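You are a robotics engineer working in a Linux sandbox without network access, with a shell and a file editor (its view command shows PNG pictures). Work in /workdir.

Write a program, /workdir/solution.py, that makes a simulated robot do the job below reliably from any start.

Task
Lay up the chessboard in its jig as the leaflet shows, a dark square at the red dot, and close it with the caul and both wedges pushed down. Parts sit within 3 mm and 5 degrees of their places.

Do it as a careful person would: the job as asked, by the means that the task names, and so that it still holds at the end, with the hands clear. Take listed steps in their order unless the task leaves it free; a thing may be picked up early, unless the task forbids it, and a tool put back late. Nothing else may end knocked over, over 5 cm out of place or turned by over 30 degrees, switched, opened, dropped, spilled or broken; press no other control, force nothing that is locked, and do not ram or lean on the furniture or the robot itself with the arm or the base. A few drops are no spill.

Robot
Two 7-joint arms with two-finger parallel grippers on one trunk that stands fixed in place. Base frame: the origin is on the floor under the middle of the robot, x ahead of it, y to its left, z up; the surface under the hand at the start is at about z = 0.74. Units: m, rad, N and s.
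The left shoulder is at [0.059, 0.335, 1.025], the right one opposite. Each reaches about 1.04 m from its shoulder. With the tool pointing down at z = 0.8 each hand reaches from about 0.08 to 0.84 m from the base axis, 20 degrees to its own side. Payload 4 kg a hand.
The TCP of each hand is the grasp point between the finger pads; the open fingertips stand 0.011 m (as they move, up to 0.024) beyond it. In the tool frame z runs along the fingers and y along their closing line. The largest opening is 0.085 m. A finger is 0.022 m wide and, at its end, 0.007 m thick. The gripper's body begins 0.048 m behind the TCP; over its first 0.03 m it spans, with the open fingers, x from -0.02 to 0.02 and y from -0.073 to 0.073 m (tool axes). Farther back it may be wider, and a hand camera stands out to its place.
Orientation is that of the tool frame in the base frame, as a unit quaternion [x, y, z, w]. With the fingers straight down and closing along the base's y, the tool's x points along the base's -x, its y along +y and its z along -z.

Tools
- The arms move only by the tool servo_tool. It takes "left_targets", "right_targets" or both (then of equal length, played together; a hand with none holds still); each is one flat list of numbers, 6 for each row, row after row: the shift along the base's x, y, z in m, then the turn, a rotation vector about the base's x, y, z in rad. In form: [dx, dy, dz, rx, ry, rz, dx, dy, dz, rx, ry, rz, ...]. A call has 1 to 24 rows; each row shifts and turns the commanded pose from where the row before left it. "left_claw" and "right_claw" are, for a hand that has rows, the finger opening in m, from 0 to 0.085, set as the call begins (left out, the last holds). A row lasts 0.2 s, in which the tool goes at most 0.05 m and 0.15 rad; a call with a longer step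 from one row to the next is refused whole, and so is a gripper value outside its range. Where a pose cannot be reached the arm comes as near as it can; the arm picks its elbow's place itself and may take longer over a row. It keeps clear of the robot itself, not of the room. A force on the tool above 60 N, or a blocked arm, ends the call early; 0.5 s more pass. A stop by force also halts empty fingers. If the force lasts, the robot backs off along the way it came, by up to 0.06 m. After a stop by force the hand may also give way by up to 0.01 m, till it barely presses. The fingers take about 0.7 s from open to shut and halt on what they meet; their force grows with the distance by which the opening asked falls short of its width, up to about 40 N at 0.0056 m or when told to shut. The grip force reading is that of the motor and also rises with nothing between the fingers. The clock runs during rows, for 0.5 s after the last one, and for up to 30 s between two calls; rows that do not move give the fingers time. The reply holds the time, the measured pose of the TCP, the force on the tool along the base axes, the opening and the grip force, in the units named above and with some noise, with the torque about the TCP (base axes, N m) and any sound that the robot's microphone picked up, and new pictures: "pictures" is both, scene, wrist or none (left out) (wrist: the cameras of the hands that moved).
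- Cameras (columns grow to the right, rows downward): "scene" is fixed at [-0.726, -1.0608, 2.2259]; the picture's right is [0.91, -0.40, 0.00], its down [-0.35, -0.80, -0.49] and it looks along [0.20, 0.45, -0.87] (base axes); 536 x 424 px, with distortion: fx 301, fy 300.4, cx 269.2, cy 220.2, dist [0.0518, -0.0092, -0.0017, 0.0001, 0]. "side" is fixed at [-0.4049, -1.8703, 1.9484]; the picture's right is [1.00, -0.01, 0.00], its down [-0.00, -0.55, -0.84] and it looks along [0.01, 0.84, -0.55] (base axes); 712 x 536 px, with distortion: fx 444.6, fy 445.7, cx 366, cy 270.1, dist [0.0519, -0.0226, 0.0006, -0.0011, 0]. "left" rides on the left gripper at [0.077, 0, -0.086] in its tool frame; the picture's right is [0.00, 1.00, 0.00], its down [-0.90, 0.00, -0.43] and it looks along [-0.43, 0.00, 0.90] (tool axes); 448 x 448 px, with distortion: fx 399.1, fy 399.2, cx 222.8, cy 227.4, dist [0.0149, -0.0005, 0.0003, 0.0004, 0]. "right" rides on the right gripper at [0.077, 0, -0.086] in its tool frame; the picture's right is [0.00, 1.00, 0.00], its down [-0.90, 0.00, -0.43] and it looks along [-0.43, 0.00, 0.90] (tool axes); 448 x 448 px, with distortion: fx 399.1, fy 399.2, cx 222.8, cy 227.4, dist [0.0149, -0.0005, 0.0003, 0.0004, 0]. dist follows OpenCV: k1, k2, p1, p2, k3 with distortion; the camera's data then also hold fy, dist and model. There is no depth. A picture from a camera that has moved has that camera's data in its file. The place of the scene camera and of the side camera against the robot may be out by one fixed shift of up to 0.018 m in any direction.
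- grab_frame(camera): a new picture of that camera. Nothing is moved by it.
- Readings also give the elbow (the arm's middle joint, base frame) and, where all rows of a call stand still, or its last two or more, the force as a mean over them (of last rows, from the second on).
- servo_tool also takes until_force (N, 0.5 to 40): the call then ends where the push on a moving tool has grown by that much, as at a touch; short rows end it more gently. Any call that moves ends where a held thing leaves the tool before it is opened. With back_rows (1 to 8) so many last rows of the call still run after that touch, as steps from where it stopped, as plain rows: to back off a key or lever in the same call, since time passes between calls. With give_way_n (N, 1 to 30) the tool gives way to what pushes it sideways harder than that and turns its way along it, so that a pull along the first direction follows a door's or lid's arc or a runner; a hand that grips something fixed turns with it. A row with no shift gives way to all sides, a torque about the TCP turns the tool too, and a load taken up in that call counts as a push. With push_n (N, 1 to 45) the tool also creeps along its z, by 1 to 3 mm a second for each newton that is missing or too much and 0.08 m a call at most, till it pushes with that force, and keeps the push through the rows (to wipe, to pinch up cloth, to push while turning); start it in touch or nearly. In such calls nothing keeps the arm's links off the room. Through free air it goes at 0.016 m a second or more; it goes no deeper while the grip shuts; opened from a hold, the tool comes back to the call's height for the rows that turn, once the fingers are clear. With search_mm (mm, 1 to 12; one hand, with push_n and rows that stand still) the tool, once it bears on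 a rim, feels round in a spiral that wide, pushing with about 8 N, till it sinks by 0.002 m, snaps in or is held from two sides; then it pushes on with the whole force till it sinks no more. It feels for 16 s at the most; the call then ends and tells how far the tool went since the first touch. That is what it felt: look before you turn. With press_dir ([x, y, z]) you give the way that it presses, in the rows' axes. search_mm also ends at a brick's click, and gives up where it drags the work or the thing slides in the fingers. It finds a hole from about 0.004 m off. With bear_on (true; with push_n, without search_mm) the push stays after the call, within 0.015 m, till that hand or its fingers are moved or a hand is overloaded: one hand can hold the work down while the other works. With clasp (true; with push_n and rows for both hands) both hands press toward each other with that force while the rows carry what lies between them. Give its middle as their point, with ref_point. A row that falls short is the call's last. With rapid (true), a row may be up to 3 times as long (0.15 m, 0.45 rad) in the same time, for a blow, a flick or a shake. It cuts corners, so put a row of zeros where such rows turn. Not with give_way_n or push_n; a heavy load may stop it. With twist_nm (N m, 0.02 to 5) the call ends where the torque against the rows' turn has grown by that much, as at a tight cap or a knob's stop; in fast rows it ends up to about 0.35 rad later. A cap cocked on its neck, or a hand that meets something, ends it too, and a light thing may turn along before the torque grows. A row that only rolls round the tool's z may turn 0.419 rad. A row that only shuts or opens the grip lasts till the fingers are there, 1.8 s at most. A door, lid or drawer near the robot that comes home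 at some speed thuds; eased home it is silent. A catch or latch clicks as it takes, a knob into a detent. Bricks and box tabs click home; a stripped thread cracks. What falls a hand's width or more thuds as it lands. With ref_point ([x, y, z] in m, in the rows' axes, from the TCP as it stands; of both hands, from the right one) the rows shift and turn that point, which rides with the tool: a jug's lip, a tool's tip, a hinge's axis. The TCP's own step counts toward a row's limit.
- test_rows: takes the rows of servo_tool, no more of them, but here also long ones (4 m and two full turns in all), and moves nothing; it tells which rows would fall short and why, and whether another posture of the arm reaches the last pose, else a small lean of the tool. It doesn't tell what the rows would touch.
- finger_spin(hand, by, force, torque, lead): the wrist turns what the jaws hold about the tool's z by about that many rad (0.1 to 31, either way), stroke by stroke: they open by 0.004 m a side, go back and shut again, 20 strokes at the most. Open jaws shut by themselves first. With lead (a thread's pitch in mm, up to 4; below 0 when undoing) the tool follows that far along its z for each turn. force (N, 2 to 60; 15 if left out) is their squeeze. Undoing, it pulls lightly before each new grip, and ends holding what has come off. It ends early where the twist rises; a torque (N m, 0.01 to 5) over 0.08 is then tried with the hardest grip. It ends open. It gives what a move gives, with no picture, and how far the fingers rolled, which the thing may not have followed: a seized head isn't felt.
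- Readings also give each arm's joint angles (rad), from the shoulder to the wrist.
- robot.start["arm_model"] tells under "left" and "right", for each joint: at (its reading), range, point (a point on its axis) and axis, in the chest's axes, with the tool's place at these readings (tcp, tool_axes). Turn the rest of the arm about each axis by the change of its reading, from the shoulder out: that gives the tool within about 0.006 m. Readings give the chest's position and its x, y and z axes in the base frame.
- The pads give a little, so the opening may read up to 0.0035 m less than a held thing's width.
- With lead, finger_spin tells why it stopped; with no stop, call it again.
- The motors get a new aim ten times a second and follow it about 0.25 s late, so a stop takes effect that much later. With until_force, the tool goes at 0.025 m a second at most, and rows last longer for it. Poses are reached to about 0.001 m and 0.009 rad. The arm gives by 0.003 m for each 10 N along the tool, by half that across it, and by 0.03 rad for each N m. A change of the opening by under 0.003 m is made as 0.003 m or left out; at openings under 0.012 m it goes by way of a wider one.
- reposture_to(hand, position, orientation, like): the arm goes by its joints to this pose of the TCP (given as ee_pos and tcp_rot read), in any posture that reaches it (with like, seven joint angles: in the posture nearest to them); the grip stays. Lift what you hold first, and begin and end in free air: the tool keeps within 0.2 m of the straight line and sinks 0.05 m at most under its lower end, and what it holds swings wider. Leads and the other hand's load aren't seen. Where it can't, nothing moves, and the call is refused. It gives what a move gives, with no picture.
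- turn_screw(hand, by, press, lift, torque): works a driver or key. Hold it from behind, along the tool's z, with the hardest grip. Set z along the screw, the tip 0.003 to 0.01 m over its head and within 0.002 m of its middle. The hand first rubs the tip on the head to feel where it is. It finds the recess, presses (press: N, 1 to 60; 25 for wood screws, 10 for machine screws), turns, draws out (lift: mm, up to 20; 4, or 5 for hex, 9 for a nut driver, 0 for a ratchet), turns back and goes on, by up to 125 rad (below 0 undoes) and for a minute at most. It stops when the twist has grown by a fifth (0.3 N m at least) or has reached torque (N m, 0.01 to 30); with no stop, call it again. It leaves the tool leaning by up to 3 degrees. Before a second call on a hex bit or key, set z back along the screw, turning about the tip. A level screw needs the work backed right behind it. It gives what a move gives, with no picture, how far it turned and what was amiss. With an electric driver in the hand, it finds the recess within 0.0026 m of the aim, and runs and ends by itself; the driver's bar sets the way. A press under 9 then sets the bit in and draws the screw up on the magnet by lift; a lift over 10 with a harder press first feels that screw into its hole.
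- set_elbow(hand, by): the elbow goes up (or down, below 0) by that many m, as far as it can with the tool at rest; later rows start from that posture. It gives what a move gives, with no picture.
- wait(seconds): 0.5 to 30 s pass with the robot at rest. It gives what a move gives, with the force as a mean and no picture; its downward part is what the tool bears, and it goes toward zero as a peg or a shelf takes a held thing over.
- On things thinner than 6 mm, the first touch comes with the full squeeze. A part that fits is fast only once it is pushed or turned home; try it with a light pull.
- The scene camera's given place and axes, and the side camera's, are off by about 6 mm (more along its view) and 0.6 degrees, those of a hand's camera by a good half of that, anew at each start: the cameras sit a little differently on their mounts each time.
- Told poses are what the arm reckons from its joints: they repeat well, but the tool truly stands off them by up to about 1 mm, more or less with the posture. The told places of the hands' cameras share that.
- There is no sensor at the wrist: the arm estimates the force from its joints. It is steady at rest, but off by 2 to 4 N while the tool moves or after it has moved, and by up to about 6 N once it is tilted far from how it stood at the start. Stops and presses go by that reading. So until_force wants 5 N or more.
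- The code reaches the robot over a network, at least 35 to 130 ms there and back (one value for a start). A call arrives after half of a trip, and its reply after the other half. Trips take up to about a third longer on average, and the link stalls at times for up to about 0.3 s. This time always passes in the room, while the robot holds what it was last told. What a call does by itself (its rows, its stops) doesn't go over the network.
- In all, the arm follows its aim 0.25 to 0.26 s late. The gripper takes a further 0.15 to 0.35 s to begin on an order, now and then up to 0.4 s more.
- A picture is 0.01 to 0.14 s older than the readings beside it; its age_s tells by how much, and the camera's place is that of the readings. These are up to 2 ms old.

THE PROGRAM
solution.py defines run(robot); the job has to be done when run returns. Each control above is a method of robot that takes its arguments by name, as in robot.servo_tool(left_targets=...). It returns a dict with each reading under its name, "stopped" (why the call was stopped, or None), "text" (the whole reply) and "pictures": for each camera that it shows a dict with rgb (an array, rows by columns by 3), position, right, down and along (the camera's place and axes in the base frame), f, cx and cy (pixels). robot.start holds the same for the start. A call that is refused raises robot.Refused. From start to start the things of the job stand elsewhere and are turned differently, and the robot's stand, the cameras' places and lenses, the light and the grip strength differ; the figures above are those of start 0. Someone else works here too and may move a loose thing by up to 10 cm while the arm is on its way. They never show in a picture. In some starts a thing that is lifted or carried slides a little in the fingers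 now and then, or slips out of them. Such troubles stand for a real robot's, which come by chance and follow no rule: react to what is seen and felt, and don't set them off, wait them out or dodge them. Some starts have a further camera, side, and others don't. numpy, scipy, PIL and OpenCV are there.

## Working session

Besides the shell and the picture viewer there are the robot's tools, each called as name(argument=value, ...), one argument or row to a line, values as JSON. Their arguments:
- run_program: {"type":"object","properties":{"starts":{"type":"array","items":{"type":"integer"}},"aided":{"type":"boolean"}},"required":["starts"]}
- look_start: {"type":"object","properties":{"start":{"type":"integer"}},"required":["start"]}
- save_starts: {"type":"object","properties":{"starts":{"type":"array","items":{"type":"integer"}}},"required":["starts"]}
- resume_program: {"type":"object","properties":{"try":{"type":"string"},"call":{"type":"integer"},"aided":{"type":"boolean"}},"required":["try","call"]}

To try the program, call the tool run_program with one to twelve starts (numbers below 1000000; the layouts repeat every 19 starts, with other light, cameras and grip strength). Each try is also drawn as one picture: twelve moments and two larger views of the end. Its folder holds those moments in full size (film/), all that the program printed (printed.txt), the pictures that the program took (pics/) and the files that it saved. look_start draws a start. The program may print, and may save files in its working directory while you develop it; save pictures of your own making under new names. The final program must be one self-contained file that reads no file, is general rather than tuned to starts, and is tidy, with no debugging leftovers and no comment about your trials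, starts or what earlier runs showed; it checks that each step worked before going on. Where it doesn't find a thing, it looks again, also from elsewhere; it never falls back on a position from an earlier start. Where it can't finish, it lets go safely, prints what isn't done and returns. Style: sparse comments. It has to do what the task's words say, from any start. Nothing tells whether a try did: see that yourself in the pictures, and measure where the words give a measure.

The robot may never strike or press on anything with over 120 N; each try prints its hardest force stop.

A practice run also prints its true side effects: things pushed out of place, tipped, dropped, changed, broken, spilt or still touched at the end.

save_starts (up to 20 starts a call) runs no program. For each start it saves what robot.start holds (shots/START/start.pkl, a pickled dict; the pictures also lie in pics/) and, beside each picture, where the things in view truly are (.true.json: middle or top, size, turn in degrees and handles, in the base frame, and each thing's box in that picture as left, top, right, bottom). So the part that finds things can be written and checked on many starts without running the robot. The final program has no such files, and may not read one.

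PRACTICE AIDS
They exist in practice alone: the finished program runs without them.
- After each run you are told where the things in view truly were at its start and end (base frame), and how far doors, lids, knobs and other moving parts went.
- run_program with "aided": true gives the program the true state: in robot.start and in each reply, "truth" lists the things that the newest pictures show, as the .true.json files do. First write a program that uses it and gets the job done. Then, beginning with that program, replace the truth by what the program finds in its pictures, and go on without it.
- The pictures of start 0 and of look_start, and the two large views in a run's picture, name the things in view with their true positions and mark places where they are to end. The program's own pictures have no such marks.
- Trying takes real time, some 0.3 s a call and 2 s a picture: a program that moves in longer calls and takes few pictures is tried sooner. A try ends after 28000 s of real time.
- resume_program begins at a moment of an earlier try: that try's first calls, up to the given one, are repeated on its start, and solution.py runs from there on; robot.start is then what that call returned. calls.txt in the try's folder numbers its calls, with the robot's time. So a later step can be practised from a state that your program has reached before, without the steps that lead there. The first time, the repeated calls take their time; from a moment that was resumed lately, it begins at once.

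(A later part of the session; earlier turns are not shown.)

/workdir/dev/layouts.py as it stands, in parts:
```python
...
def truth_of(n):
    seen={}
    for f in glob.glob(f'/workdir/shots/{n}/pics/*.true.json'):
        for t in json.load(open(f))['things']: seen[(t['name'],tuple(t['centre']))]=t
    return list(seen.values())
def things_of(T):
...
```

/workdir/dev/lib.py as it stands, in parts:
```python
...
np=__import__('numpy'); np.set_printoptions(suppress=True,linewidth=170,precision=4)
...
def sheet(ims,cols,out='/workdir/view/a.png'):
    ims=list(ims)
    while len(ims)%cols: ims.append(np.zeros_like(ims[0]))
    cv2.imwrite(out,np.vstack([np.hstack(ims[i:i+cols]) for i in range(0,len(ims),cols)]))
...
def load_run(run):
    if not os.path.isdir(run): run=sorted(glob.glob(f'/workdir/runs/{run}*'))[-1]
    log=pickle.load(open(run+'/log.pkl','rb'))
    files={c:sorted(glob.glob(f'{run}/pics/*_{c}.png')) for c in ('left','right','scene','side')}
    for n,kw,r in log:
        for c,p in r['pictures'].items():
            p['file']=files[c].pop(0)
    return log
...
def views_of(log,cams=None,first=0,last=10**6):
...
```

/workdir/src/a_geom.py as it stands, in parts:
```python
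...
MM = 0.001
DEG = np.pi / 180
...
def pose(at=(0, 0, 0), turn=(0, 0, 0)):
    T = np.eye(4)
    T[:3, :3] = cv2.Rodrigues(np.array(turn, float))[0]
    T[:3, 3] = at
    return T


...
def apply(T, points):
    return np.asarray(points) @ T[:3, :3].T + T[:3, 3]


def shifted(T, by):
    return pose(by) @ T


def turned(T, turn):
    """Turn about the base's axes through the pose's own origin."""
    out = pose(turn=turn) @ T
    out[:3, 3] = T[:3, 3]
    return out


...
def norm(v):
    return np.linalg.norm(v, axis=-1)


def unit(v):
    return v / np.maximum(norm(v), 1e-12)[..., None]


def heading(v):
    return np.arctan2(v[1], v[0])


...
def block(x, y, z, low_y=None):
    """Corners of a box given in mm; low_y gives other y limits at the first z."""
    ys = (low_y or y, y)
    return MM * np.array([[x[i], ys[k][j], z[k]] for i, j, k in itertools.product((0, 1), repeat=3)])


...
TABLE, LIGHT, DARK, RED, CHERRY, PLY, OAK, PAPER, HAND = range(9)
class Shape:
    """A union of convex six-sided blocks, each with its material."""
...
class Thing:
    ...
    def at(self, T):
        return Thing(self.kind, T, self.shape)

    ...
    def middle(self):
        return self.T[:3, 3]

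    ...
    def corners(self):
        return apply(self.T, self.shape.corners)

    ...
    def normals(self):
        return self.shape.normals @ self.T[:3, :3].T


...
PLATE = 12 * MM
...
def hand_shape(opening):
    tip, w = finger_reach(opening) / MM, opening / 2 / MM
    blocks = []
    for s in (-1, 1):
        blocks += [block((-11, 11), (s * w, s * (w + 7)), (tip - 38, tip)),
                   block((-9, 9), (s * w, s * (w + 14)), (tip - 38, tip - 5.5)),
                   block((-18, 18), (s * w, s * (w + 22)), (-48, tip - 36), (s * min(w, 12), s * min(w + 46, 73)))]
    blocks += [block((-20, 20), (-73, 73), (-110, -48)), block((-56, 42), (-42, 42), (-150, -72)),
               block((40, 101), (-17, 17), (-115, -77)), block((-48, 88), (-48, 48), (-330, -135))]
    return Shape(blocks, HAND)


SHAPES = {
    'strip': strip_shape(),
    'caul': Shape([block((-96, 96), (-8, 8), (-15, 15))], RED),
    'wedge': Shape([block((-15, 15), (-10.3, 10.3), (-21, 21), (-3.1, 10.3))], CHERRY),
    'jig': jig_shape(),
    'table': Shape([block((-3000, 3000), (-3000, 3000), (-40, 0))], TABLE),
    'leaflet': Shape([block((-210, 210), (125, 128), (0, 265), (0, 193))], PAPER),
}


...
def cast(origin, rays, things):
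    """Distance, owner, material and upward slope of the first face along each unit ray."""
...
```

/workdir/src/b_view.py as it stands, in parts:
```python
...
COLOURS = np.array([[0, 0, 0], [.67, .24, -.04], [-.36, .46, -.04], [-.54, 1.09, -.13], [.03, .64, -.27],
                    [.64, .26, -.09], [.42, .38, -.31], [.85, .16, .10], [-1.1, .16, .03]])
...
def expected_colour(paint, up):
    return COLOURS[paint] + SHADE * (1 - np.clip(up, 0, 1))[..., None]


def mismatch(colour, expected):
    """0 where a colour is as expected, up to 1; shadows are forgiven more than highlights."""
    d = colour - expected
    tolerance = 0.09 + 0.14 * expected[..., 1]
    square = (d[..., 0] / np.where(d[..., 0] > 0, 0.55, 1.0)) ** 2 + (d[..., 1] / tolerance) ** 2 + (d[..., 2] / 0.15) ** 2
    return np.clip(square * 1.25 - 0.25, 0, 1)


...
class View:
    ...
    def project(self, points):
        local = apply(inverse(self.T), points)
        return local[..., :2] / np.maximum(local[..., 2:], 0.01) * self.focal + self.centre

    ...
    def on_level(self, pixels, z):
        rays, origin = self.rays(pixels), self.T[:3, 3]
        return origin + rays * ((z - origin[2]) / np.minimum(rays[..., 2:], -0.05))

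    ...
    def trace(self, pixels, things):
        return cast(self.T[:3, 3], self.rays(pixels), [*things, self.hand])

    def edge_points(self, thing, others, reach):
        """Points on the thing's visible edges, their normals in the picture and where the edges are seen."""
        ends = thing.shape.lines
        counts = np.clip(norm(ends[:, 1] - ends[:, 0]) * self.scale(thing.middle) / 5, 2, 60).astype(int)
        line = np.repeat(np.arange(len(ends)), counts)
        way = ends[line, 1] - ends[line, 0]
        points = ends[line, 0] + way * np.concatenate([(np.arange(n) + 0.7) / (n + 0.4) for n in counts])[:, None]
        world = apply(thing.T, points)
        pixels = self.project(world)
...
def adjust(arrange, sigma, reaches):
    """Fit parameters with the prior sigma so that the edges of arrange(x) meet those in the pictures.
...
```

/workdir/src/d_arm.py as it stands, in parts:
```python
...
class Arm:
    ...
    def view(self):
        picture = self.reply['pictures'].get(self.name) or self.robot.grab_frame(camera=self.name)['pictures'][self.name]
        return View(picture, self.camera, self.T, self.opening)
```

run_program(
  starts=[29,30,31,32,33,34,35,36,37],
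  aided=true,
)

```text
start 29: the program ran to its end; ended at 29 s after 10 calls; force stops 0; side effects: none; picture: runs/008_start29/film.png
truly, at the start (base frame, m): checkered strip middle [0.559, 0.103, 0.749], turned -81.0 degrees; checkered strip middle [0.616, 0.166, 0.749], turned -93.0 degrees; checkered strip middle [0.59, 0.217, 0.749], turned 89.0 degrees; checkered strip middle [0.651, 0.322, 0.749], turned -109.0 degrees; checkered strip middle [0.609, -0.274, 0.749], turned 86.0 degrees; checkered strip middle [0.582, -0.33, 0.749], turned 95.0 degrees; checkered strip middle [0.582, -0.393, 0.749], turned -93.0 degrees; checkered strip middle [0.601, -0.438, 0.749], turned -90.0 degrees; red caul middle [0.478, 0.399, 0.755], turned 85.0 degrees; cherry wedge middle [0.563, -0.536, 0.761], turned 164.0 degrees; cherry wedge middle [0.673, -0.485, 0.761], turned -152.0 degrees; leaflet middle [0.878, -0.026, 0.873], turned -85.0 degrees
truly, at the end (base frame, m): checkered strip middle [0.559, 0.103, 0.749], turned -81.0 degrees; checkered strip middle [0.616, 0.166, 0.749], turned -93.0 degrees; checkered strip middle [0.59, 0.217, 0.749], turned 89.0 degrees; checkered strip middle [0.651, 0.322, 0.749], turned -109.0 degrees; checkered strip middle [0.609, -0.274, 0.749], turned 86.0 degrees; checkered strip middle [0.582, -0.33, 0.749], turned 95.0 degrees; checkered strip middle [0.582, -0.393, 0.749], turned -93.0 degrees; checkered strip middle [0.601, -0.438, 0.749], turned -90.0 degrees; red caul middle [0.478, 0.399, 0.755], turned 85.0 degrees; cherry wedge middle [0.563, -0.536, 0.761], turned 164.0 degrees; cherry wedge middle [0.673, -0.485, 0.761], turned -152.0 degrees; pointed oak bar middle [0.545, 0.499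, 0.749], turned 1.0 degrees; pointed oak bar middle [0.545, 0.546, 0.749], turned 5.0 degrees; pointed oak bar middle [0.545, 0.593, 0.749], turned -2.0 degrees; pointed oak bar middle [0.66, 0.499, 0.749], turned 3.0 degrees; pointed oak bar middle [0.545, 0.64, 0.749], turned 5.0 degrees
[10] [-0.557  0.061 -0.164  1.73  -0.159  0.997  0.452] [-1.094  0.101 -0.754  1.714 -0.073  0.993  0.384]
cpu 1 s, calls 11

start 30: the program ran to its end; ended at 30 s after 10 calls; force stops 0; side effects: none; picture: runs/008_start30/film.png
truly, at the start (base frame, m): checkered strip middle [0.685, 0.109, 0.749], turned 83.0 degrees; checkered strip middle [0.596, 0.173, 0.749], turned -88.0 degrees; checkered strip middle [0.612, 0.262, 0.749], turned 74.0 degrees; checkered strip middle [0.389, 0.007, 0.749], turned -149.0 degrees; checkered strip middle [0.577, -0.253, 0.749], turned 86.0 degrees; checkered strip middle [0.592, -0.307, 0.749], turned -95.0 degrees; checkered strip middle [0.605, -0.366, 0.749], turned 86.0 degrees; checkered strip middle [0.663, -0.522, 0.749], turned -171.0 degrees; red caul middle [0.422, 0.346, 0.755], turned -178.0 degrees; cherry wedge middle [0.382, -0.507, 0.761], turned -94.0 degrees; cherry wedge middle [0.571, -0.567, 0.761], turned -23.0 degrees; leaflet middle [0.878, -0.171, 0.873], turned -84.0 degrees
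truly, at the end (base frame, m): checkered strip middle [0.685, 0.109, 0.749], turned 83.0 degrees; checkered strip middle [0.596, 0.173, 0.749], turned -88.0 degrees; checkered strip middle [0.612, 0.262, 0.749], turned 74.0 degrees; checkered strip middle [0.389, 0.007, 0.749], turned -149.0 degrees; checkered strip middle [0.577, -0.253, 0.749], turned 86.0 degrees; checkered strip middle [0.592, -0.307, 0.749], turned -95.0 degrees; checkered strip middle [0.605, -0.366, 0.749], turned 86.0 degrees; checkered strip middle [0.663, -0.522, 0.749], turned -171.0 degrees; red caul middle [0.422, 0.346, 0.755], turned -178.0 degrees; cherry wedge middle [0.382, -0.507, 0.761], turned -94.0 degrees; cherry wedge middle [0.571, -0.567, 0.761], turned -23.0 degrees; pointed oak bar middle [0.545, 0.499, 0.749], turned 1.0 degrees; pointed oak bar middle [0.545, 0.546, 0.749], turned 5.0 degrees; pointed oak bar middle [0.545, 0.593, 0.749], turned -2.0 degrees; pointed oak bar middle [0.66, 0.499, 0.749], turned 3.0 degrees; pointed oak bar middle [0.545, 0.64, 0.749], turned 5.0 degrees
[10] [-0.524  0.058 -0.12   1.735 -0.169  0.997  0.471] [-0.997  0.093 -0.644  1.716 -0.093  0.993  0.401]
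cpu 0 s, calls 11

start 31: the program ran to its end; ended at 30 s after 10 calls; force stops 0; side effects: none; picture: runs/008_start31/film.png
truly, at the start (base frame, m): checkered strip middle [0.546, 0.064, 0.749], turned -89.0 degrees; checkered strip middle [0.571, 0.112, 0.749], turned -89.0 degrees; checkered strip middle [0.579, 0.158, 0.749], turned 90.0 degrees; checkered strip middle [0.559, 0.233, 0.749], turned -88.0 degrees; checkered strip middle [0.521, -0.336, 0.749], turned -88.0 degrees; checkered strip middle [0.752, -0.408, 0.749], turned -93.0 degrees; checkered strip middle [0.484, -0.623, 0.749], turned -78.0 degrees; checkered strip middle [0.585, -0.473, 0.749], turned -93.0 degrees; red caul middle [0.526, 0.294, 0.755], turned 81.0 degrees; cherry wedge middle [0.542, -0.416, 0.761], turned -67.0 degrees; cherry wedge middle [0.578, -0.528, 0.761], turned 29.0 degrees
truly, at the end (base frame, m): checkered strip middle [0.546, 0.064, 0.749], turned -89.0 degrees; checkered strip middle [0.571, 0.112, 0.749], turned -89.0 degrees; checkered strip middle [0.579, 0.158, 0.749], turned 90.0 degrees; checkered strip middle [0.559, 0.233, 0.749], turned -88.0 degrees; checkered strip middle [0.521, -0.336, 0.749], turned -88.0 degrees; checkered strip middle [0.752, -0.408, 0.749], turned -93.0 degrees; checkered strip middle [0.484, -0.623, 0.749], turned -78.0 degrees; checkered strip middle [0.585, -0.473, 0.749], turned -93.0 degrees; red caul middle [0.526, 0.294, 0.755], turned 81.0 degrees; cherry wedge middle [0.542, -0.416, 0.761], turned -67.0 degrees; cherry wedge middle [0.578, -0.528, 0.761], turned 29.0 degrees; pointed oak bar middle [0.545, 0.449, 0.749], turned 1.0 degrees; pointed oak bar middle [0.545,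 0.496, 0.749], turned 5.0 degrees; pointed oak bar middle [0.545, 0.543, 0.749], turned -2.0 degrees; pointed oak bar middle [0.545, 0.59, 0.749], turned 5.0 degrees; pointed oak bar middle [0.66, 0.449, 0.749], turned 3.0 degrees
[10] [-0.014  0.047  0.424  1.747 -0.213  1.007  0.52 ] [ 0.016  0.047  0.452  1.747 -0.213  1.009  0.518]
cpu 1 s, calls 11

start 32: the program ran to its end; ended at 30 s after 10 calls; force stops 0; side effects: none; picture: runs/008_start32/film.png
truly, at the start (base frame, m): checkered strip middle [0.616, 0.168, 0.749], turned -95.0 degrees; checkered strip middle [0.574, 0.226, 0.749], turned 89.0 degrees; checkered strip middle [0.656, 0.27, 0.749], turned 90.0 degrees; checkered strip middle [0.729, 0.347, 0.749], turned 87.0 degrees; checkered strip middle [0.495, -0.034, 0.749], turned -7.0 degrees; checkered strip middle [0.605, -0.215, 0.749], turned 93.0 degrees; checkered strip middle [0.48, -0.307, 0.749], turned 74.0 degrees; checkered strip middle [0.603, -0.536, 0.749], turned 146.0 degrees; red caul middle [0.657, 0.452, 0.755], turned 69.0 degrees; cherry wedge middle [0.505, -0.415, 0.761], turned -77.0 degrees; cherry wedge middle [0.696, -0.312, 0.761], turned -177.0 degrees; pointed oak bar middle [0.595, 0.549, 0.749], turned 1.0 degrees; pointed oak bar middle [0.71, 0.549, 0.749], turned 3.0 degrees; pointed oak bar middle [0.595, 0.596, 0.749], turned 5.0 degrees; pointed oak bar middle [0.71, 0.596, 0.749], turned -5.0 degrees; pointed oak bar middle [0.595, 0.643, 0.749], turned -2.0 degrees
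truly, at the end (base frame, m): checkered strip middle [0.616, 0.168, 0.749], turned -95.0 degrees; checkered strip middle [0.574, 0.226, 0.749], turned 89.0 degrees; checkered strip middle [0.656, 0.27, 0.749], turned 90.0 degrees; checkered strip middle [0.729, 0.347, 0.749], turned 87.0 degrees; checkered strip middle [0.495, -0.034, 0.749], turned -7.0 degrees; checkered strip middle [0.605, -0.215, 0.749], turned 93.0 degrees; checkered strip middle [0.48, -0.307, 0.749], turned 74.0 degrees; checkered strip middle [0.603, -0.536, 0.749], turned 146.0 degrees; red caul middle [0.657, 0.452, 0.755], turned 69.0 degrees; cherry wedge middle [0.505, -0.415, 0.761], turned -77.0 degrees; cherry wedge middle [0.696, -0.312, 0.761], turned -177.0 degrees; pointed oak bar middle [0.595, 0.549, 0.749], turned 1.0 degrees; pointed oak bar middle [0.595, 0.596, 0.749], turned 5.0 degrees; pointed oak bar middle [0.595, 0.643, 0.749], turned -2.0 degrees; pointed oak bar middle [0.71, 0.549, 0.749], turned 3.0 degrees; pointed oak bar middle [0.595, 0.69, 0.749], turned 5.0 degrees
[10] [-0.885  0.079 -0.511  1.723 -0.124  0.993  0.431] [-0.843  0.077 -0.466  1.719 -0.127  1.     0.435]
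cpu 1 s, calls 11

start 33: the program ran to its end; ended at 30 s after 10 calls; force stops 0; side effects: none; picture: runs/008_start33/film.png
truly, at the start (base frame, m): checkered strip middle [0.607, 0.267, 0.749], turned -83.0 degrees; checkered strip middle [0.423, 0.168, 0.749], turned -25.0 degrees; checkered strip middle [0.624, 0.365, 0.749], turned -96.0 degrees; checkered strip middle [0.612, 0.428, 0.749], turned -85.0 degrees; checkered strip middle [0.399, -0.16, 0.749], turned 147.0 degrees; checkered strip middle [0.575, -0.157, 0.749], turned -99.0 degrees; checkered strip middle [0.686, -0.437, 0.749], turned -119.0 degrees; checkered strip middle [0.711, -0.246, 0.749], turned -85.0 degrees; red caul middle [0.59, 0.522, 0.755], turned -122.0 degrees; cherry wedge middle [0.464, -0.284, 0.761], turned 28.0 degrees; cherry wedge middle [0.715, -0.328, 0.761], turned -123.0 degrees
truly, at the end (base frame, m): checkered strip middle [0.607, 0.267, 0.749], turned -83.0 degrees; checkered strip middle [0.423, 0.168, 0.749], turned -25.0 degrees; checkered strip middle [0.624, 0.365, 0.749], turned -96.0 degrees; checkered strip middle [0.612, 0.428, 0.749], turned -85.0 degrees; checkered strip middle [0.399, -0.16, 0.749], turned 147.0 degrees; checkered strip middle [0.575, -0.157, 0.749], turned -99.0 degrees; checkered strip middle [0.686, -0.437, 0.749], turned -119.0 degrees; checkered strip middle [0.711, -0.246, 0.749], turned -85.0 degrees; red caul middle [0.59, 0.522, 0.755], turned -122.0 degrees; cherry wedge middle [0.464, -0.284, 0.761], turned 28.0 degrees; cherry wedge middle [0.715, -0.328, 0.761], turned -123.0 degrees; pointed oak bar middle [0.545, 0.649, 0.749], turned 1.0 degrees; pointed oak bar middle [0.545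, 0.696, 0.749], turned 5.0 degrees; pointed oak bar middle [0.66, 0.649, 0.749], turned 3.0 degrees; pointed oak bar middle [0.545, 0.743, 0.749], turned -2.0 degrees
[10] [-1.014  0.091 -0.663  1.717 -0.093  0.993  0.396] [-0.92   0.08  -0.548  1.719 -0.117  0.997  0.428]
cpu 1 s, calls 11

start 34: the program ran to its end; ended at 30 s after 10 calls; force stops 0; side effects: none; picture: runs/008_start34/film.png
truly, at the start (base frame, m): checkered strip middle [0.648, 0.242, 0.749], turned -103.0 degrees; checkered strip middle [0.662, 0.305, 0.749], turned 91.0 degrees; checkered strip middle [0.497, 0.2, 0.749], turned 11.0 degrees; checkered strip middle [0.606, 0.489, 0.749], turned 82.0 degrees; checkered strip middle [0.696, -0.256, 0.749], turned -91.0 degrees; checkered strip middle [0.481, -0.179, 0.749], turned -153.0 degrees; checkered strip middle [0.708, -0.421, 0.749], turned 5.0 degrees; checkered strip middle [0.495, -0.48, 0.749], turned -30.0 degrees; red caul middle [0.719, 0.398, 0.755], turned 106.0 degrees; cherry wedge middle [0.533, -0.315, 0.761], turned 135.0 degrees; cherry wedge middle [0.618, -0.351, 0.761], turned 61.0 degrees
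truly, at the end (base frame, m): checkered strip middle [0.648, 0.242, 0.749], turned -103.0 degrees; checkered strip middle [0.662, 0.305, 0.749], turned 91.0 degrees; checkered strip middle [0.497, 0.2, 0.749], turned 11.0 degrees; checkered strip middle [0.606, 0.489, 0.749], turned 82.0 degrees; checkered strip middle [0.696, -0.256, 0.749], turned -91.0 degrees; checkered strip middle [0.481, -0.179, 0.749], turned -153.0 degrees; checkered strip middle [0.708, -0.421, 0.749], turned 5.0 degrees; checkered strip middle [0.495, -0.48, 0.749], turned -30.0 degrees; red caul middle [0.719, 0.398, 0.755], turned 106.0 degrees; cherry wedge middle [0.533, -0.315, 0.761], turned 135.0 degrees; cherry wedge middle [0.618, -0.351, 0.761], turned 61.0 degrees; pointed oak bar middle [0.595, 0.599, 0.749], turned 1.0 degrees; pointed oak bar middle [0.595, 0.646, 0.749], turned 5.0 degrees; pointed oak bar middle [0.595, 0.693, 0.749], turned -2.0 degrees; pointed oak bar middle [0.71, 0.599, 0.749], turned 3.0 degrees
[10] [-0.853  0.073 -0.478  1.724 -0.127  0.997  0.431] [-0.846  0.075 -0.478  1.723 -0.122  0.995  0.422]
cpu 1 s, calls 11

start 35: the program ran to its end; ended at 30 s after 10 calls; force stops 0; side effects: none; picture: runs/008_start35/film.png
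truly, at the start (base frame, m): checkered strip middle [0.493, 0.156, 0.749], turned -89.0 degrees; checkered strip middle [0.546, 0.208, 0.749], turned -91.0 degrees; checkered strip middle [0.664, 0.258, 0.749], turned 94.0 degrees; checkered strip middle [0.57, 0.329, 0.749], turned -88.0 degrees; checkered strip middle [0.545, -0.228, 0.749], turned 92.0 degrees; checkered strip middle [0.595, -0.275, 0.749], turned 90.0 degrees; checkered strip middle [0.646, -0.337, 0.749], turned -93.0 degrees; checkered strip middle [0.619, -0.406, 0.749], turned 84.0 degrees; red caul middle [0.613, 0.375, 0.755], turned 91.0 degrees; cherry wedge middle [0.482, -0.468, 0.761], turned -143.0 degrees; cherry wedge middle [0.749, -0.486, 0.761], turned -74.0 degrees
truly, at the end (base frame, m): checkered strip middle [0.493, 0.156, 0.749], turned -89.0 degrees; checkered strip middle [0.546, 0.208, 0.749], turned -91.0 degrees; checkered strip middle [0.664, 0.258, 0.749], turned 94.0 degrees; checkered strip middle [0.57, 0.329, 0.749], turned -88.0 degrees; checkered strip middle [0.545, -0.228, 0.749], turned 92.0 degrees; checkered strip middle [0.595, -0.275, 0.749], turned 90.0 degrees; checkered strip middle [0.646, -0.337, 0.749], turned -93.0 degrees; checkered strip middle [0.619, -0.406, 0.749], turned 84.0 degrees; red caul middle [0.613, 0.375, 0.755], turned 91.0 degrees; cherry wedge middle [0.482, -0.468, 0.761], turned -143.0 degrees; cherry wedge middle [0.749, -0.486, 0.761], turned -74.0 degrees; pointed oak bar middle [0.545, 0.549, 0.749], turned 1.0 degrees; pointed oak bar middle [0.545, 0.596, 0.749], turned 5.0 degrees; pointed oak bar middle [0.545, 0.643, 0.749], turned -2.0 degrees; pointed oak bar middle [0.66, 0.549, 0.749], turned 3.0 degrees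; pointed oak bar middle [0.66, 0.596, 0.749], turned -5.0 degrees
[10] [-0.663  0.063 -0.272  1.728 -0.154  1.     0.459] [-0.932  0.079 -0.567  1.723 -0.112  0.993  0.419]
cpu 1 s, calls 11

start 36: the program ran to its end; ended at 30 s after 10 calls; force stops 0; side effects: none; picture: runs/008_start36/film.png
truly, at the start (base frame, m): checkered strip middle [0.456, 0.163, 0.749], turned -59.0 degrees; checkered strip middle [0.435, -0.13, 0.749], turned -165.0 degrees; checkered strip middle [0.662, 0.263, 0.749], turned -99.0 degrees; checkered strip middle [0.519, 0.346, 0.749], turned -101.0 degrees; checkered strip middle [0.583, -0.203, 0.749], turned 91.0 degrees; checkered strip middle [0.6, -0.268, 0.749], turned 87.0 degrees; checkered strip middle [0.495, -0.473, 0.749], turned 100.0 degrees; checkered strip middle [0.579, -0.377, 0.749], turned -84.0 degrees; red caul middle [0.615, 0.453, 0.755], turned -121.0 degrees; cherry wedge middle [0.65, -0.321, 0.761], turned 125.0 degrees; cherry wedge middle [0.736, -0.467, 0.761], turned -38.0 degrees; leaflet middle [0.85, -0.146, 0.873], turned -99.0 degrees
truly, at the end (base frame, m): checkered strip middle [0.456, 0.163, 0.749], turned -59.0 degrees; checkered strip middle [0.435, -0.13, 0.749], turned -165.0 degrees; checkered strip middle [0.662, 0.263, 0.749], turned -99.0 degrees; checkered strip middle [0.519, 0.346, 0.749], turned -101.0 degrees; checkered strip middle [0.583, -0.203, 0.749], turned 91.0 degrees; checkered strip middle [0.6, -0.268, 0.749], turned 87.0 degrees; checkered strip middle [0.495, -0.473, 0.749], turned 100.0 degrees; checkered strip middle [0.579, -0.377, 0.749], turned -84.0 degrees; red caul middle [0.615, 0.453, 0.755], turned -121.0 degrees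; cherry wedge middle [0.65, -0.321, 0.761], turned 125.0 degrees; cherry wedge middle [0.736, -0.467, 0.761], turned -38.0 degrees; pointed oak bar middle [0.545, 0.549, 0.749], turned 1.0 degrees; pointed oak bar middle [0.545, 0.596, 0.749], turned 5.0 degrees; pointed oak bar middle [0.545, 0.643, 0.749], turned -2.0 degrees; pointed oak bar middle [0.66, 0.549, 0.749], turned 3.0 degrees; pointed oak bar middle [0.66, 0.596, 0.749], turned -5.0 degrees
[10] [-0.599  0.063 -0.202  1.728 -0.159  1.002  0.464] [-0.843  0.075 -0.468  1.724 -0.127  0.995  0.435]
cpu 1 s, calls 11

start 37: the program ran to its end; ended at 34 s after 11 calls; force stops 0; side effects: none; picture: runs/008_start37/film.png
truly, at the start (base frame, m): checkered strip middle [0.495, 0.24, 0.749], turned -73.0 degrees; checkered strip middle [0.776, 0.255, 0.749], turned -89.0 degrees; checkered strip middle [0.5, 0.436, 0.749], turned -84.0 degrees; checkered strip middle [0.582, 0.315, 0.749], turned -93.0 degrees; checkered strip middle [0.336, -0.359, 0.749], turned 27.0 degrees; checkered strip middle [0.455, -0.152, 0.749], turned 61.0 degrees; checkered strip middle [0.598, -0.25, 0.749], turned -98.0 degrees; checkered strip middle [0.571, -0.324, 0.749], turned 77.0 degrees; red caul middle [0.667, 0.506, 0.755], turned -101.0 degrees; cherry wedge middle [0.568, -0.412, 0.761], turned 95.0 degrees; cherry wedge middle [0.756, -0.342, 0.761], turned 59.0 degrees; leaflet middle [0.868, -0.028, 0.873], turned -100.0 degrees
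truly, at the end (base frame, m): checkered strip middle [0.495, 0.24, 0.749], turned -73.0 degrees; checkered strip middle [0.776, 0.255, 0.749], turned -89.0 degrees; checkered strip middle [0.5, 0.436, 0.749], turned -84.0 degrees; checkered strip middle [0.582, 0.315, 0.749], turned -93.0 degrees; checkered strip middle [0.336, -0.359, 0.749], turned 27.0 degrees; checkered strip middle [0.455, -0.152, 0.749], turned 61.0 degrees; checkered strip middle [0.598, -0.25, 0.749], turned -98.0 degrees; checkered strip middle [0.571, -0.324, 0.749], turned 77.0 degrees; red caul middle [0.667, 0.506, 0.755], turned -101.0 degrees; cherry wedge middle [0.568, -0.412, 0.761], turned 95.0 degrees; cherry wedge middle [0.756, -0.342, 0.761], turned 59.0 degrees; pointed oak bar middle [0.545, 0.599, 0.749], turned 1.0 degrees; pointed oak bar middle [0.545, 0.646, 0.749], turned 5.0 degrees; pointed oak bar middle [0.66, 0.599, 0.749], turned 3.0 degrees; pointed oak bar middle [0.545, 0.693, 0.749], turned -2.0 degrees; pointed oak bar middle [0.66, 0.646, 0.749], turned -5.0 degrees
[2] reposture
[11] [-0.695  0.066 -0.305  1.728 -0.15   0.998  0.457] [-0.789  0.073 -0.408  1.723 -0.138  0.998  0.445]
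cpu 1 s, calls 12
```

```bash
cd /workdir; python - <<'E'
s=open('src/b_view.py').read()
s=s.replace('''    def edge_points(self, thing, others, reach):''','''    def sample(self, pixels):
        column, row = np.rint(pixels).astype(int).T
        return self.colour[row, column]

    def likeness(self, paints, hiding):
        """At half size: how much each pixel looks like each material, and last whether it's in plain view."""
        pixels = np.dstack(np.meshgrid(*(np.arange(0.0, n, 2) for n in self.size)))
        plain = self.trace(pixels.reshape(-1, 2), hiding)[1].reshape(pixels.shape[:2]) < 0
        alike = [0.5 - mismatch(self.colour[::2, ::2], COLOURS[paint]) for paint in paints]
        return (np.dstack([*alike, plain]) * plain[..., None]).astype(np.float32)

    def judge(self, thing, others):
        """Areas in pixels: where the thing would show, where it fits there, and what it explains that the others don't."""
        outline = self.project(thing.corners.reshape(-1, 3))
        low, high = np.maximum(outline.min(0), 2), np.minimum(outline.max(0), self.size - 3)
        if (high <= low).any():
            return np.zeros(3)
        step = max(1, int(np.sqrt((high - low).prod() / 3000)))
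        pixels = np.dstack(np.meshgrid(*(np.arange(np.ceil(a), b, step) for a, b in zip(low, high)))).reshape(-1, 2)
        _, owner, paint, up = self.trace(pixels, [thing, *others])
        pixels, colour = pixels[owner == 0], expected_colour(paint, up)[owner == 0]
        seen = self.sample(pixels)
        cost, without = mismatch(seen, colour), mismatch(seen, expected_colour(*self.trace(pixels, others)[2:]))
        return step ** 2 * np.array([len(cost), (1 - cost).sum(), (without - cost).sum()])

    def edge_points(self, thing, others, reach):''')
open('src/b_view.py','w').write(s)
E
cat > src/c_find.py <<'E'

# ---------------------------------------------------------------- finding things

CELL = 3 * MM
WORKSPACE = np.array([[0.15, -0.9], [1.15, 0.9]])
COUNTS = {'strip': 8, 'caul': 1, 'wedge': 2}
FLAT = np.array([1, 1, 0, 0, 0, 1])


def resting(kind):
    """The ways a part can lie on a level face, the one it has in the jig first."""
    shape = SHAPES[kind]
    for face in (4, 2, 3, 0, 1, 5) if kind == 'wedge' else (4, 2):
        normal = shape.normals[0, face]
        axis = X if abs(normal[2]) > 0.99 else unit(np.cross(Z, normal))
        yield pose(shape.offsets[0, face] * Z, axis * np.arccos(-normal[2]))


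def nudged(thing, x):
    return thing.at(shifted(turned(thing.T, x[3:6]), x[:3]))


def overhead(views, z, paints, hiding):
    """Cells of a level plane, how much each looks like each material, and how many views show it."""
    rims = np.concatenate([v.on_level(v.size * np.array([[0, 0], [0, 1], [1, 0], [1, 1]]), z)[:, :2] for v in views])
    low, high = np.clip([rims.min(0), rims.max(0)], *WORKSPACE)
    x, y = np.meshgrid(*(np.arange(a, b + CELL, CELL) for a, b in zip(low, high)))
    cells = np.dstack([x, y, np.full_like(x, z)])
    total = sum(cv2.remap(v.likeness(paints, hiding), (v.project(cells) / 2).astype(np.float32), None, cv2.INTER_LINEAR)
                for v in views)
    return cells, total[..., :-1] / np.maximum(total[..., -1:], 1), total[..., -1]


def sightings(kind, views, z, hiding):
    """Places and headings where the view from above resembles a kind of thing, the likeliest first."""
    thing = Thing(kind, np.eye(4))
    half = int(norm(thing.shape.half[:2]) / CELL) + 4
    x, y = np.meshgrid(*[np.arange(-half, half + 1) * CELL] * 2)
    _, owner, paint, _ = cast(100 * Z, unit(np.dstack([x, y, np.full_like(x, -100)])).reshape(-1, 3), [thing])
    paints = np.unique(paint[owner == 0])
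    pattern = (paint.reshape(*x.shape, 1) == paints).astype(np.float32) / int((owner == 0).sum())
    pattern = cv2.GaussianBlur(pattern, (0, 0), 1)
    cells, likeness, _ = overhead(views, z, paints, hiding)
    likeness = cv2.copyMakeBorder(likeness, *[half] * 4, cv2.BORDER_CONSTANT)
    best, yaw = np.full(cells.shape[:2], -1.0), np.zeros(cells.shape[:2])
    for degrees in range(0, 360, 4):
        rotated = cv2.warpAffine(pattern, cv2.getRotationMatrix2D((half, half), -degrees, 1), x.shape)
        score = cv2.matchTemplate(likeness, rotated, cv2.TM_CCORR)
        yaw[score > best] = degrees * DEG
        best = np.maximum(best, score)
    peaks = (best >= cv2.dilate(best, np.ones((9, 9)))) & (best > 0.02)
    order = np.argsort(-best[peaks])
    return list(zip(cells[peaks][order], yaw[peaks][order], best[peaks][order]))
E
cat > dev/t_sight.py <<'E'
exec(open('/workdir/dev/layouts.py').read().split("if __name__")[0])
for run in sorted(glob.glob('/workdir/runs/00[78]*')):
    n=int(run.split('start')[1]); V,cams=views_of(load_run(run),first=1); views=list(V.values())
    T=things_of(truth_of(n%19)); t0=time.time(); print(n,end=' ')
    for kind,z in (('jig',.752),('leaflet',.74),('strip',.756),('caul',.76),('wedge',.765)):
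        S=sightings(kind,views,z,[])
        if kind in COUNTS:
            d=[min(norm(p[:2]-t.middle[:2]) for t in T if t.kind==kind) for p,y,s in S]
            print(kind,' '.join(('%.2f'%s)[1:]+('' if e<.016 else '!') for e,(p,y,s) in list(zip(d,S))[:COUNTS[kind]+2]),end=' | ')
        else: print(kind,[(p[:2].round(3).tolist(),round(y/DEG),round(float(s),2)) for p,y,s in S[:1+(kind=='leaflet')]],end=' | ')
    print('%.1fs'%(time.time()-t0))
E
python dev/t_sight.py
```

```text
19 jig [([0.601, 0.086], 0, 0.37)] | leaflet [([1.007, 0.22], 196, 0.07), ([1.019, -0.041], 316, 0.06)] | strip .23 .23 .23 .22 .22 .21 .19 .18 .15! .14! | caul .18 | wedge .25 .15 | 4.4s
20 jig [([0.601, 0.037], 0, 0.38)] | leaflet [([0.833, -0.15], 268, 0.08), ([0.965, -0.096], 256, 0.08)] | strip .23 .22 .22 .20 .19 .18 .16 .15 .14! .14! | caul .30 | wedge .22 .18 | 4.2s
21 jig [([0.606, 0.086], 0, 0.38)] | leaflet [([0.844, -0.074], 280, 0.1), ([1.018, -0.059], 92, 0.07)] | strip .25 .23 .22 .22 .21 .20 .20 .17 .16! .15! | caul .13 | wedge .28 .17 | 4.6s
22 jig [([0.605, 0.087], 0, 0.37)] | leaflet [([0.969, -0.01], 272, 0.06), ([0.972, -0.106], 272, 0.05)] | strip .24 .23 .22 .20 .20 .19 .19 .19 .15! .14! | caul .14 | wedge .22 .18 | 5.1s
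23 jig [([0.654, 0.034], 0, 0.37)] | leaflet [([0.913, -0.147], 280, 0.05), ([1.018, -0.171], 332, 0.03)] | strip .24 .24 .21 .20 .20 .19 .19 .17 .16! .15! | caul .28 | wedge .23 .12 | 7.1s
24 jig [([0.606, 0.186], 0, 0.37)] | leaflet [([0.869, -0.727], 240, 0.03), ([1.016, -0.526], 228, 0.03)] | strip .25 .25 .21 .20 .19 .18 .18 .17! .17 .17! | caul .18 | wedge .18 .17 | 5.2s
25 jig [([0.655, 0.086], 0, 0.38)] | leaflet [([0.9, 0.061], 268, 0.06), ([1.011, 0.286], 212, 0.05)] | strip .23 .22 .21 .21 .20 .20 .20 .19 .14! .14! | caul .22 | wedge .30 .25 | 5.5s
26 jig [([0.607, 0.035], 0, 0.38)] | leaflet [([0.833, 0.727], 312, 0.04), ([1.019, 0.58], 356, 0.04)] | strip .24 .24 .22 .22 .20 .20 .19 .18 .15! .15! | caul .31 | wedge .29 .14 | 6.0s
27 jig [([0.602, 0.084], 0, 0.36)] | leaflet [([0.96, -0.001], 264, 0.11), ([0.969, -0.166], 296, 0.09)] | strip .24 .23 .22 .21 .21 .21 .20 .18 .15! .14! | caul .24 | wedge .22 .20 | 4.8s
28 jig [([0.655, 0.036], 0, 0.38)] | leaflet [([0.917, -0.001], 280, 0.05), ([1.004, -0.073], 324, 0.04)] | strip .27 .26 .24 .23 .22 .21 .20 .19 .18! .17! | caul .18 | wedge .27 .23 | 4.8s
29 jig [([0.606, 0.037], 0, 0.37)] | leaflet [([0.982, 0.119], 256, 0.07), ([0.976, -0.001], 276, 0.06)] | strip .23 .23 .23 .22 .21 .20 .20 .17 .15! .15! | caul .23 | wedge .29 .22 | 5.0s
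30 jig [([0.605, 0.035], 0, 0.34)] | leaflet [([0.985, -0.141], 264, 0.04), ([0.991, -0.264], 280, 0.03)] | strip .22 .22 .22 .19 .18 .18 .14! .13! .13! .13! | caul .31 | wedge .32 .18 | 4.6s
31 jig [([0.605, -0.014], 0, 0.37)] | leaflet [([0.808, -0.123], 268, 0.12), ([1.003, -0.129], 88, 0.12)] | strip .23 .22 .21 .21 .21 .20 .20 .20 .16! .15! | caul .29 | wedge .24 .20 | 4.7s
32 jig [([0.652, 0.088], 0, 0.37)] | leaflet [([1.016, 0.267], 204, 0.03), ([0.998, 0.198], 192, 0.03)] | strip .23 .22 .22 .21 .20 .19 .18 .16 .14! .14! | caul .19 | wedge .27 .14 | 5.9s
33 jig [([0.607, 0.193], 0, 0.38)] | leaflet [([0.869, -0.729], 244, 0.04), ([1.019, -0.516], 228, 0.04)] | strip .25 .23 .23 .22 .22 .20 .20 .20 .16! .15! | caul .28 | wedge .27 .25 | 6.0s
34 jig [([0.654, 0.132], 0, 0.38)] | leaflet [([0.91, -0.034], 272, 0.06), ([0.976, 0.164], 224, 0.06)] | strip .26 .24 .23 .22 .21 .20 .20 .18 .17! .16! | caul .20 | wedge .25 .19 | 5.4s
35 jig [([0.61, 0.086], 0, 0.35)] | leaflet [([0.858, -0.083], 268, 0.05), ([1.017, -0.212], 340, 0.04)] | strip .26 .24 .23 .22 .21 .20 .20 .19 .18! .16! | caul .21 | wedge .22 .20 | 4.6s
36 jig [([0.605, 0.088], 0, 0.37)] | leaflet [([1.006, -0.162], 84, 0.1), ([0.811, -0.141], 264, 0.1)] | strip .24 .24 .23 .20 .20 .19 .19 .19 .16! .15! | caul .20 | wedge .23 .21 | 4.8s
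37 jig [([0.603, 0.136], 0, 0.36)] | leaflet [([0.884, -0.108], 304, 0.09), ([0.884, -0.027], 280, 0.09)] | strip .25 .24 .23 .21 .21 .19 .19 .18 .16! .15! | caul .19 | wedge .26 .23 | 5.0s
```

```bash
cd /workdir; cat > dev/t2.py <<'E'
exec(open('/workdir/dev/layouts.py').read().split("if __name__")[0])
ims=[]
for n in (24,26,30,31,33,37):
    run=glob.glob(f'/workdir/runs/00[78]_start{n}')[0]
    V,cams=views_of(load_run(run),first=1); views=list(V.values())
    cells,L,cnt=overhead(views,.74,[PAPER,TABLE,DARK],[])
    cells,L2,cnt=overhead(views,.756,[LIGHT,RED,CHERRY],[])
    for l in (L,L2):
        im=np.clip((l+.5)*255,0,255).astype(np.uint8).transpose(1,0,2)[::-1,::-1]
        im=cv2.copyMakeBorder(im,0,300-im.shape[0],0,560-im.shape[1],cv2.BORDER_CONSTANT); ims.append(im)
sheet(ims[0::2][:3]+ims[1::2][:3]+ims[0::2][3:]+ims[1::2][3:],3)
E
python dev/t2.py
```

```text
(no output)
```

View /workdir/view/a.png

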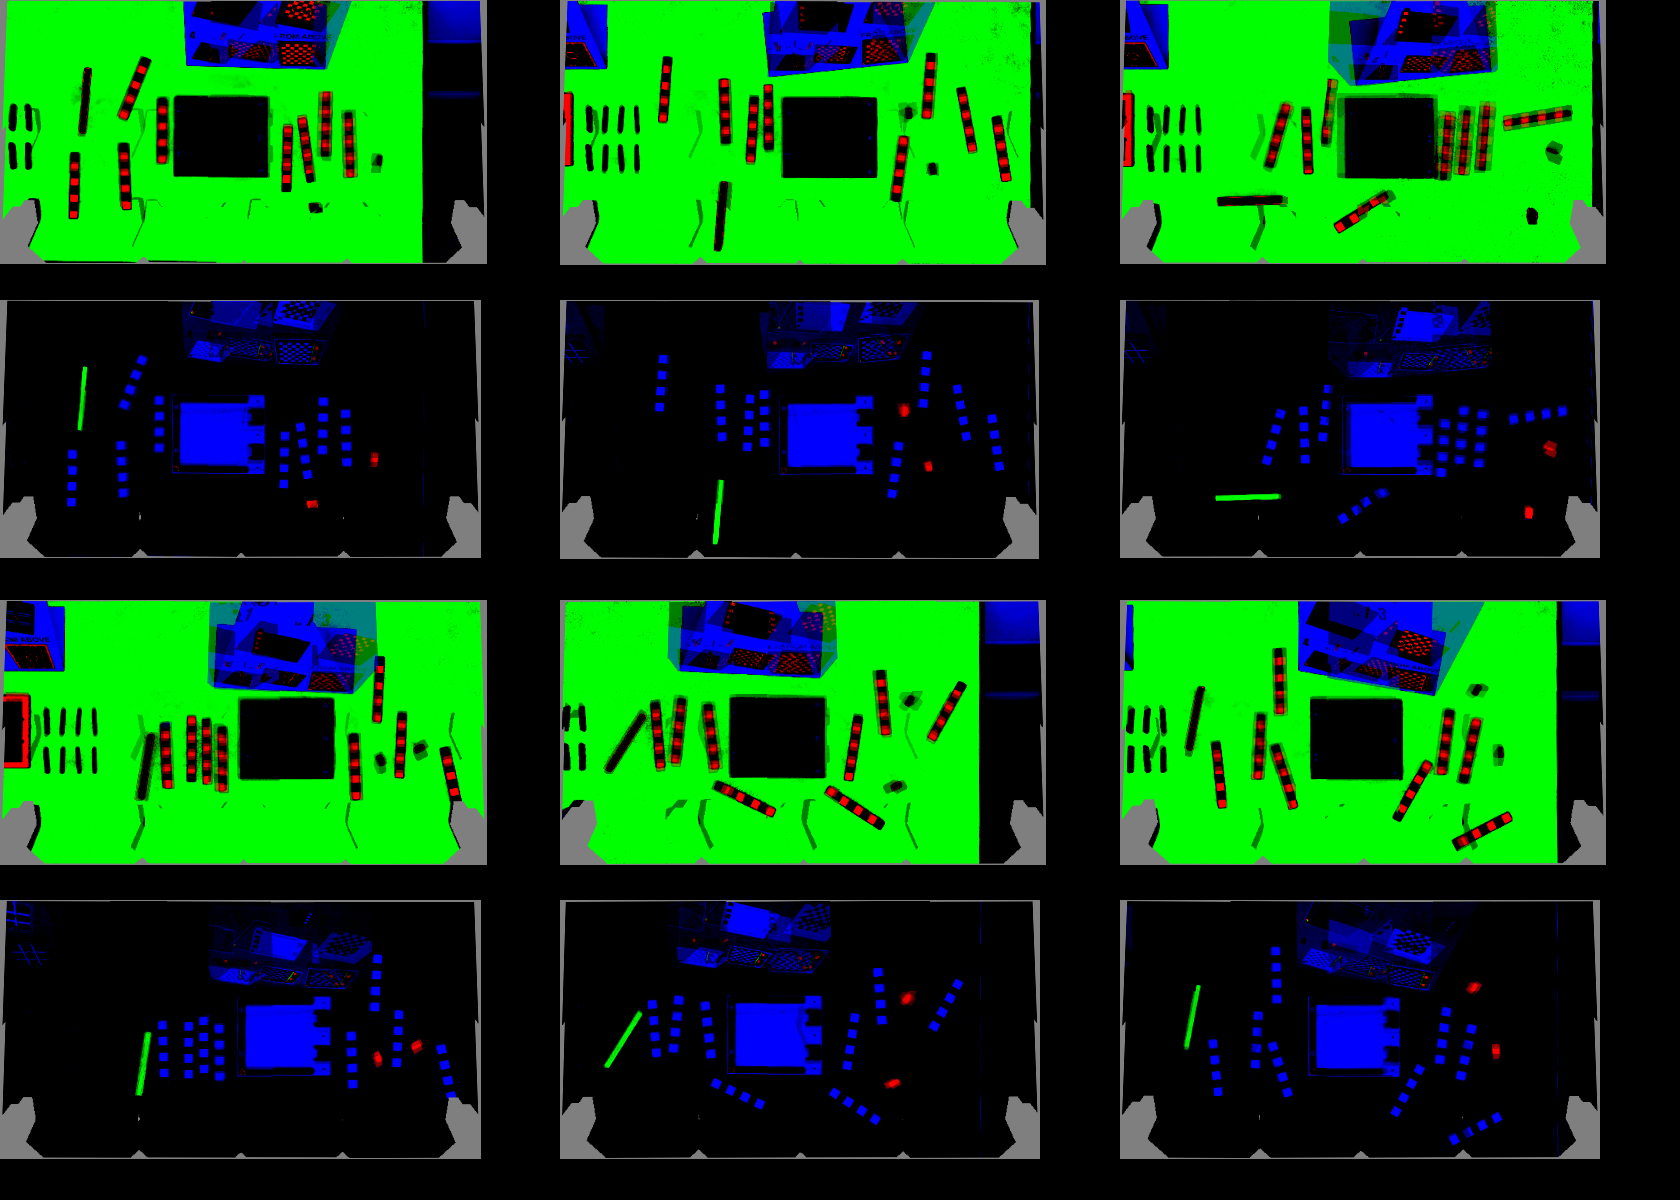

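```bash
cd /workdir; python - <<'E'
s=open('src/c_find.py').read()
s=s.replace('''def sightings(kind, views, z, hiding):
    """Places and headings where the view from above resembles a kind of thing, the likeliest first."""
    thing = Thing(kind, np.eye(4))
''','''def sightings(kind, views, z, hiding):
    """Places and headings where the view from above resembles a kind of thing, the likeliest first."""
    thing = Thing(kind, np.eye(4))
''')
s=s.replace("return list(zip(cells[peaks][order], yaw[peaks][order], best[peaks][order]))","return list(zip(cells[peaks][order], yaw[peaks][order], best[peaks][order]))")
s+='''

def refit(thing, views, others, sigma, reaches):
    """The thing moved so that its edges meet those in the views, and the share that did."""
    x, met = adjust(lambda x: [(v, nudged(thing, x), others) for v in views], sigma, reaches)
    return nudged(thing, x), met


def loose_by(shift, turn, freedom=FLAT):
    return np.repeat([shift, turn], 3) * np.maximum(freedom, 1e-4)


class Bench:
    """What is known of the table and the things on it."""

    def __init__(self):
        self.table = Thing('table', pose(0.74 * Z))
        self.jig = None
        self.leaflets, self.loose, self.laid = [], [], []

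    @property
    def level(self):
        return self.table.middle[2]

    def things(self, *but):
        return [t for t in (self.table, self.jig, *self.leaflets, *self.loose, *self.laid) if t and t not in but]

    def find_fixtures(self, views):
        self.leaflets = []
        for at, yaw, score in sightings('foot', views, self.level, [])[:6]:
            if score > 0.15 and all(norm(at - t.middle) > 0.45 for t in self.leaflets):
                leaflet = Thing('leaflet', pose(at, yaw * Z))
                self.leaflets.append(refit(leaflet, views, [self.table], loose_by(0.01, 0.04), (15, 8))[0])
        for at, yaw, score in sightings('jig', views, self.level + PLATE, self.leaflets)[:1]:
            if score > 0.2:
                jig = Thing('jig', pose(at - PLATE * Z, yaw * Z))
                self.jig = refit(jig, views, [self.table], loose_by(0.01, 0.04), (12, 6))[0]

    def calibrate(self, cameras, views, reaches):
        """Fit the cameras' mounts, the jig's place and the table's height to views of the jig."""
        mounts, start = [camera.error for camera in cameras], self.jig

        def arrange(x):
            for camera, mount, change in zip(cameras, mounts, x[6:].reshape(-1, 2, 3)):
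                camera.error = mount @ pose(*change)
            self.jig = nudged(start, x)
            self.table = self.table.at(pose(self.jig.middle[2] * Z))
            return [(view, self.jig, [self.table]) for view in views]

        sigma = [loose_by(0.005, 0.01, [1, 1, 0.2, 0, 0, 1])] + [loose_by(0.005, 0.01, 1)] * len(cameras)
        x, met = adjust(arrange, np.concatenate(sigma), reaches)
        arrange(x)
        return met
'''
open('src/c_find.py','w').write(s)
s=open('src/a_geom.py').read()
s=s.replace('''(0, 265), (0, 193))], PAPER),
''','''(0, 265), (0, 193))], PAPER),
    'foot': Shape([block((-210, 210), (0, 21), (0, 1)), block((-225, 225), (-18, 0), (0, 1))], [PAPER, TABLE]),
''')
s=s.replace("s * (w + 14)","s * (w + 13.4)")
open('src/a_geom.py','w').write(s)
E
cat > dev/t3.py <<'E'
exec(open('/workdir/dev/layouts.py').read().split("if __name__")[0])
import re
LEAF={0:(.874,.053,-78),13:(.909,.075,-79),3:(.877,-.029,-90),5:(.909,-.038,-91),10:(.878,-.026,-85),11:(.878,-.171,-84),17:(.85,-.146,-99),18:(.868,-.028,-100)}
for run in sorted(glob.glob('/workdir/runs/00[78]*')):
    n=int(run.split('start')[1]); V,cams=views_of(load_run(run),first=1); views=list(V.values())
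    t0=time.time(); b=Bench()
    print(n,[round(float(s),2) for p,y,s in sightings('foot',views,.74,[])[:6]],end=' ')
    b.find_fixtures(views)
    print([(apply(t.T,(0,.0965,0))[:2].round(3).tolist(),round(heading(t.T[:3,0])/DEG)) for t in b.leaflets],LEAF.get(n%19),b.jig.middle,'%.1fs'%(time.time()-t0))
E
python dev/t3.py
```

```text
19 [0.24, 0.2, 0.2, 0.2, 0.19, 0.19] [([0.872, 0.053], -78), ([0.134, -0.246], 92), ([1.113, -0.408], -92)] (0.874, 0.053, -78) [0.6025 0.0894 0.74  ] 5.0s
20 [0.24, 0.2, 0.2, 0.2, 0.2, 0.19] [([0.871, -0.152], -93), ([0.134, 0.054], 92), ([1.113, 0.327], -92)] None [0.6022 0.0386 0.74  ] 4.8s
21 [0.25, 0.24, 0.24, 0.23, 0.22, 0.2] [([0.878, -0.064], -85), ([0.136, 0.349], 92)] None [0.6062 0.0915 0.74  ] 5.4s
22 [0.25, 0.24, 0.24, 0.23, 0.23, 0.23] [([0.876, -0.031], -90)] (0.877, -0.029, -90) [0.6034 0.0863 0.74  ] 5.1s
23 [0.25, 0.2, 0.14, 0.12, 0.1, 0.09] [([0.932, -0.14], -83), ([1.112, 0.327], -92)] None [0.6513 0.0368 0.74  ] 5.5s
24 [0.29, 0.2, 0.2, 0.2, 0.2, 0.2] [([0.911, -0.037], -91), ([0.133, -0.298], 88), ([1.109, 0.472], -92)] (0.909, -0.038, -91) [0.6084 0.1859 0.74  ] 5.4s
25 [0.29, 0.2, 0.2, 0.15, 0.12, 0.11] [([0.927, 0.058], -96), ([1.113, -0.393], -92), ([0.606, 0.82], 0)] None [0.6554 0.0869 0.74  ] 4.9s
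26 [0.27, 0.2, 0.2, 0.2, 0.2, 0.2] [([0.908, -0.097], -84), ([0.134, -0.047], 88), ([1.113, 0.352], -88)] None [0.6071 0.0366 0.74  ] 4.9s
27 [0.25, 0.2, 0.2, 0.2, 0.2, 0.2] [([0.863, -0.01], -92), ([0.134, 0.068], 88)] None [0.604  0.0838 0.74  ] 4.9s
28 [0.28, 0.19, 0.15, 0.14, 0.14, 0.14] [([0.938, -0.012], -86), ([1.113, -0.463], -92)] None [0.6531 0.0358 0.74  ] 5.2s
29 [0.25, 0.23, 0.23, 0.2, 0.2, 0.19] [([0.879, -0.025], -85), ([0.132, -0.051], 88)] (0.878, -0.026, -85) [0.6045 0.0339 0.74  ] 5.0s
30 [0.25, 0.25, 0.21, 0.2, 0.2, 0.2] [([0.879, -0.172], -84), ([0.135, 0.039], 92)] (0.878, -0.171, -84) [0.6052 0.0371 0.74  ] 5.7s
31 [0.21, 0.2, 0.2, 0.2, 0.2, 0.2] [([0.649, -0.813], 180), ([0.135, -0.323], 88), ([1.114, 0.327], -92)] None [ 0.6059 -0.0123  0.74  ] 4.9s
32 [0.26, 0.19, 0.15, 0.14, 0.14, 0.13] [([0.906, 0.075], -78), ([1.113, -0.384], -88), ([0.611, 0.819], 0)] (0.909, 0.075, -79) [0.6524 0.0914 0.74  ] 4.9s
33 [0.27, 0.2, 0.2, 0.2, 0.2, 0.19] [([0.894, 0.153], -93), ([0.134, 0.05], 92)] None [0.6096 0.1925 0.74  ] 4.9s
34 [0.29, 0.2, 0.16, 0.15, 0.15, 0.15] [([0.933, -0.041], -94), ([1.109, 0.456], -88)] None [0.6551 0.1337 0.74  ] 5.2s
35 [0.27, 0.2, 0.2, 0.2, 0.2, 0.2] [([0.89, -0.084], -95), ([0.137, 0.115], 88)] None [0.6088 0.0832 0.74  ] 5.2s
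36 [0.22, 0.2, 0.2, 0.19, 0.19, 0.19] [([0.85, -0.143], -98), ([1.111, 0.326], -92), ([0.132, -0.256], 92)] (0.85, -0.146, -99) [0.607  0.0882 0.74  ] 5.6s
37 [0.24, 0.22, 0.2, 0.2, 0.19, 0.19] [([0.866, -0.024], -101), ([1.112, 0.432], -88), ([0.133, 0.044], 92)] (0.868, -0.028, -100) [0.6041 0.1354 0.74  ] 7.2s
```

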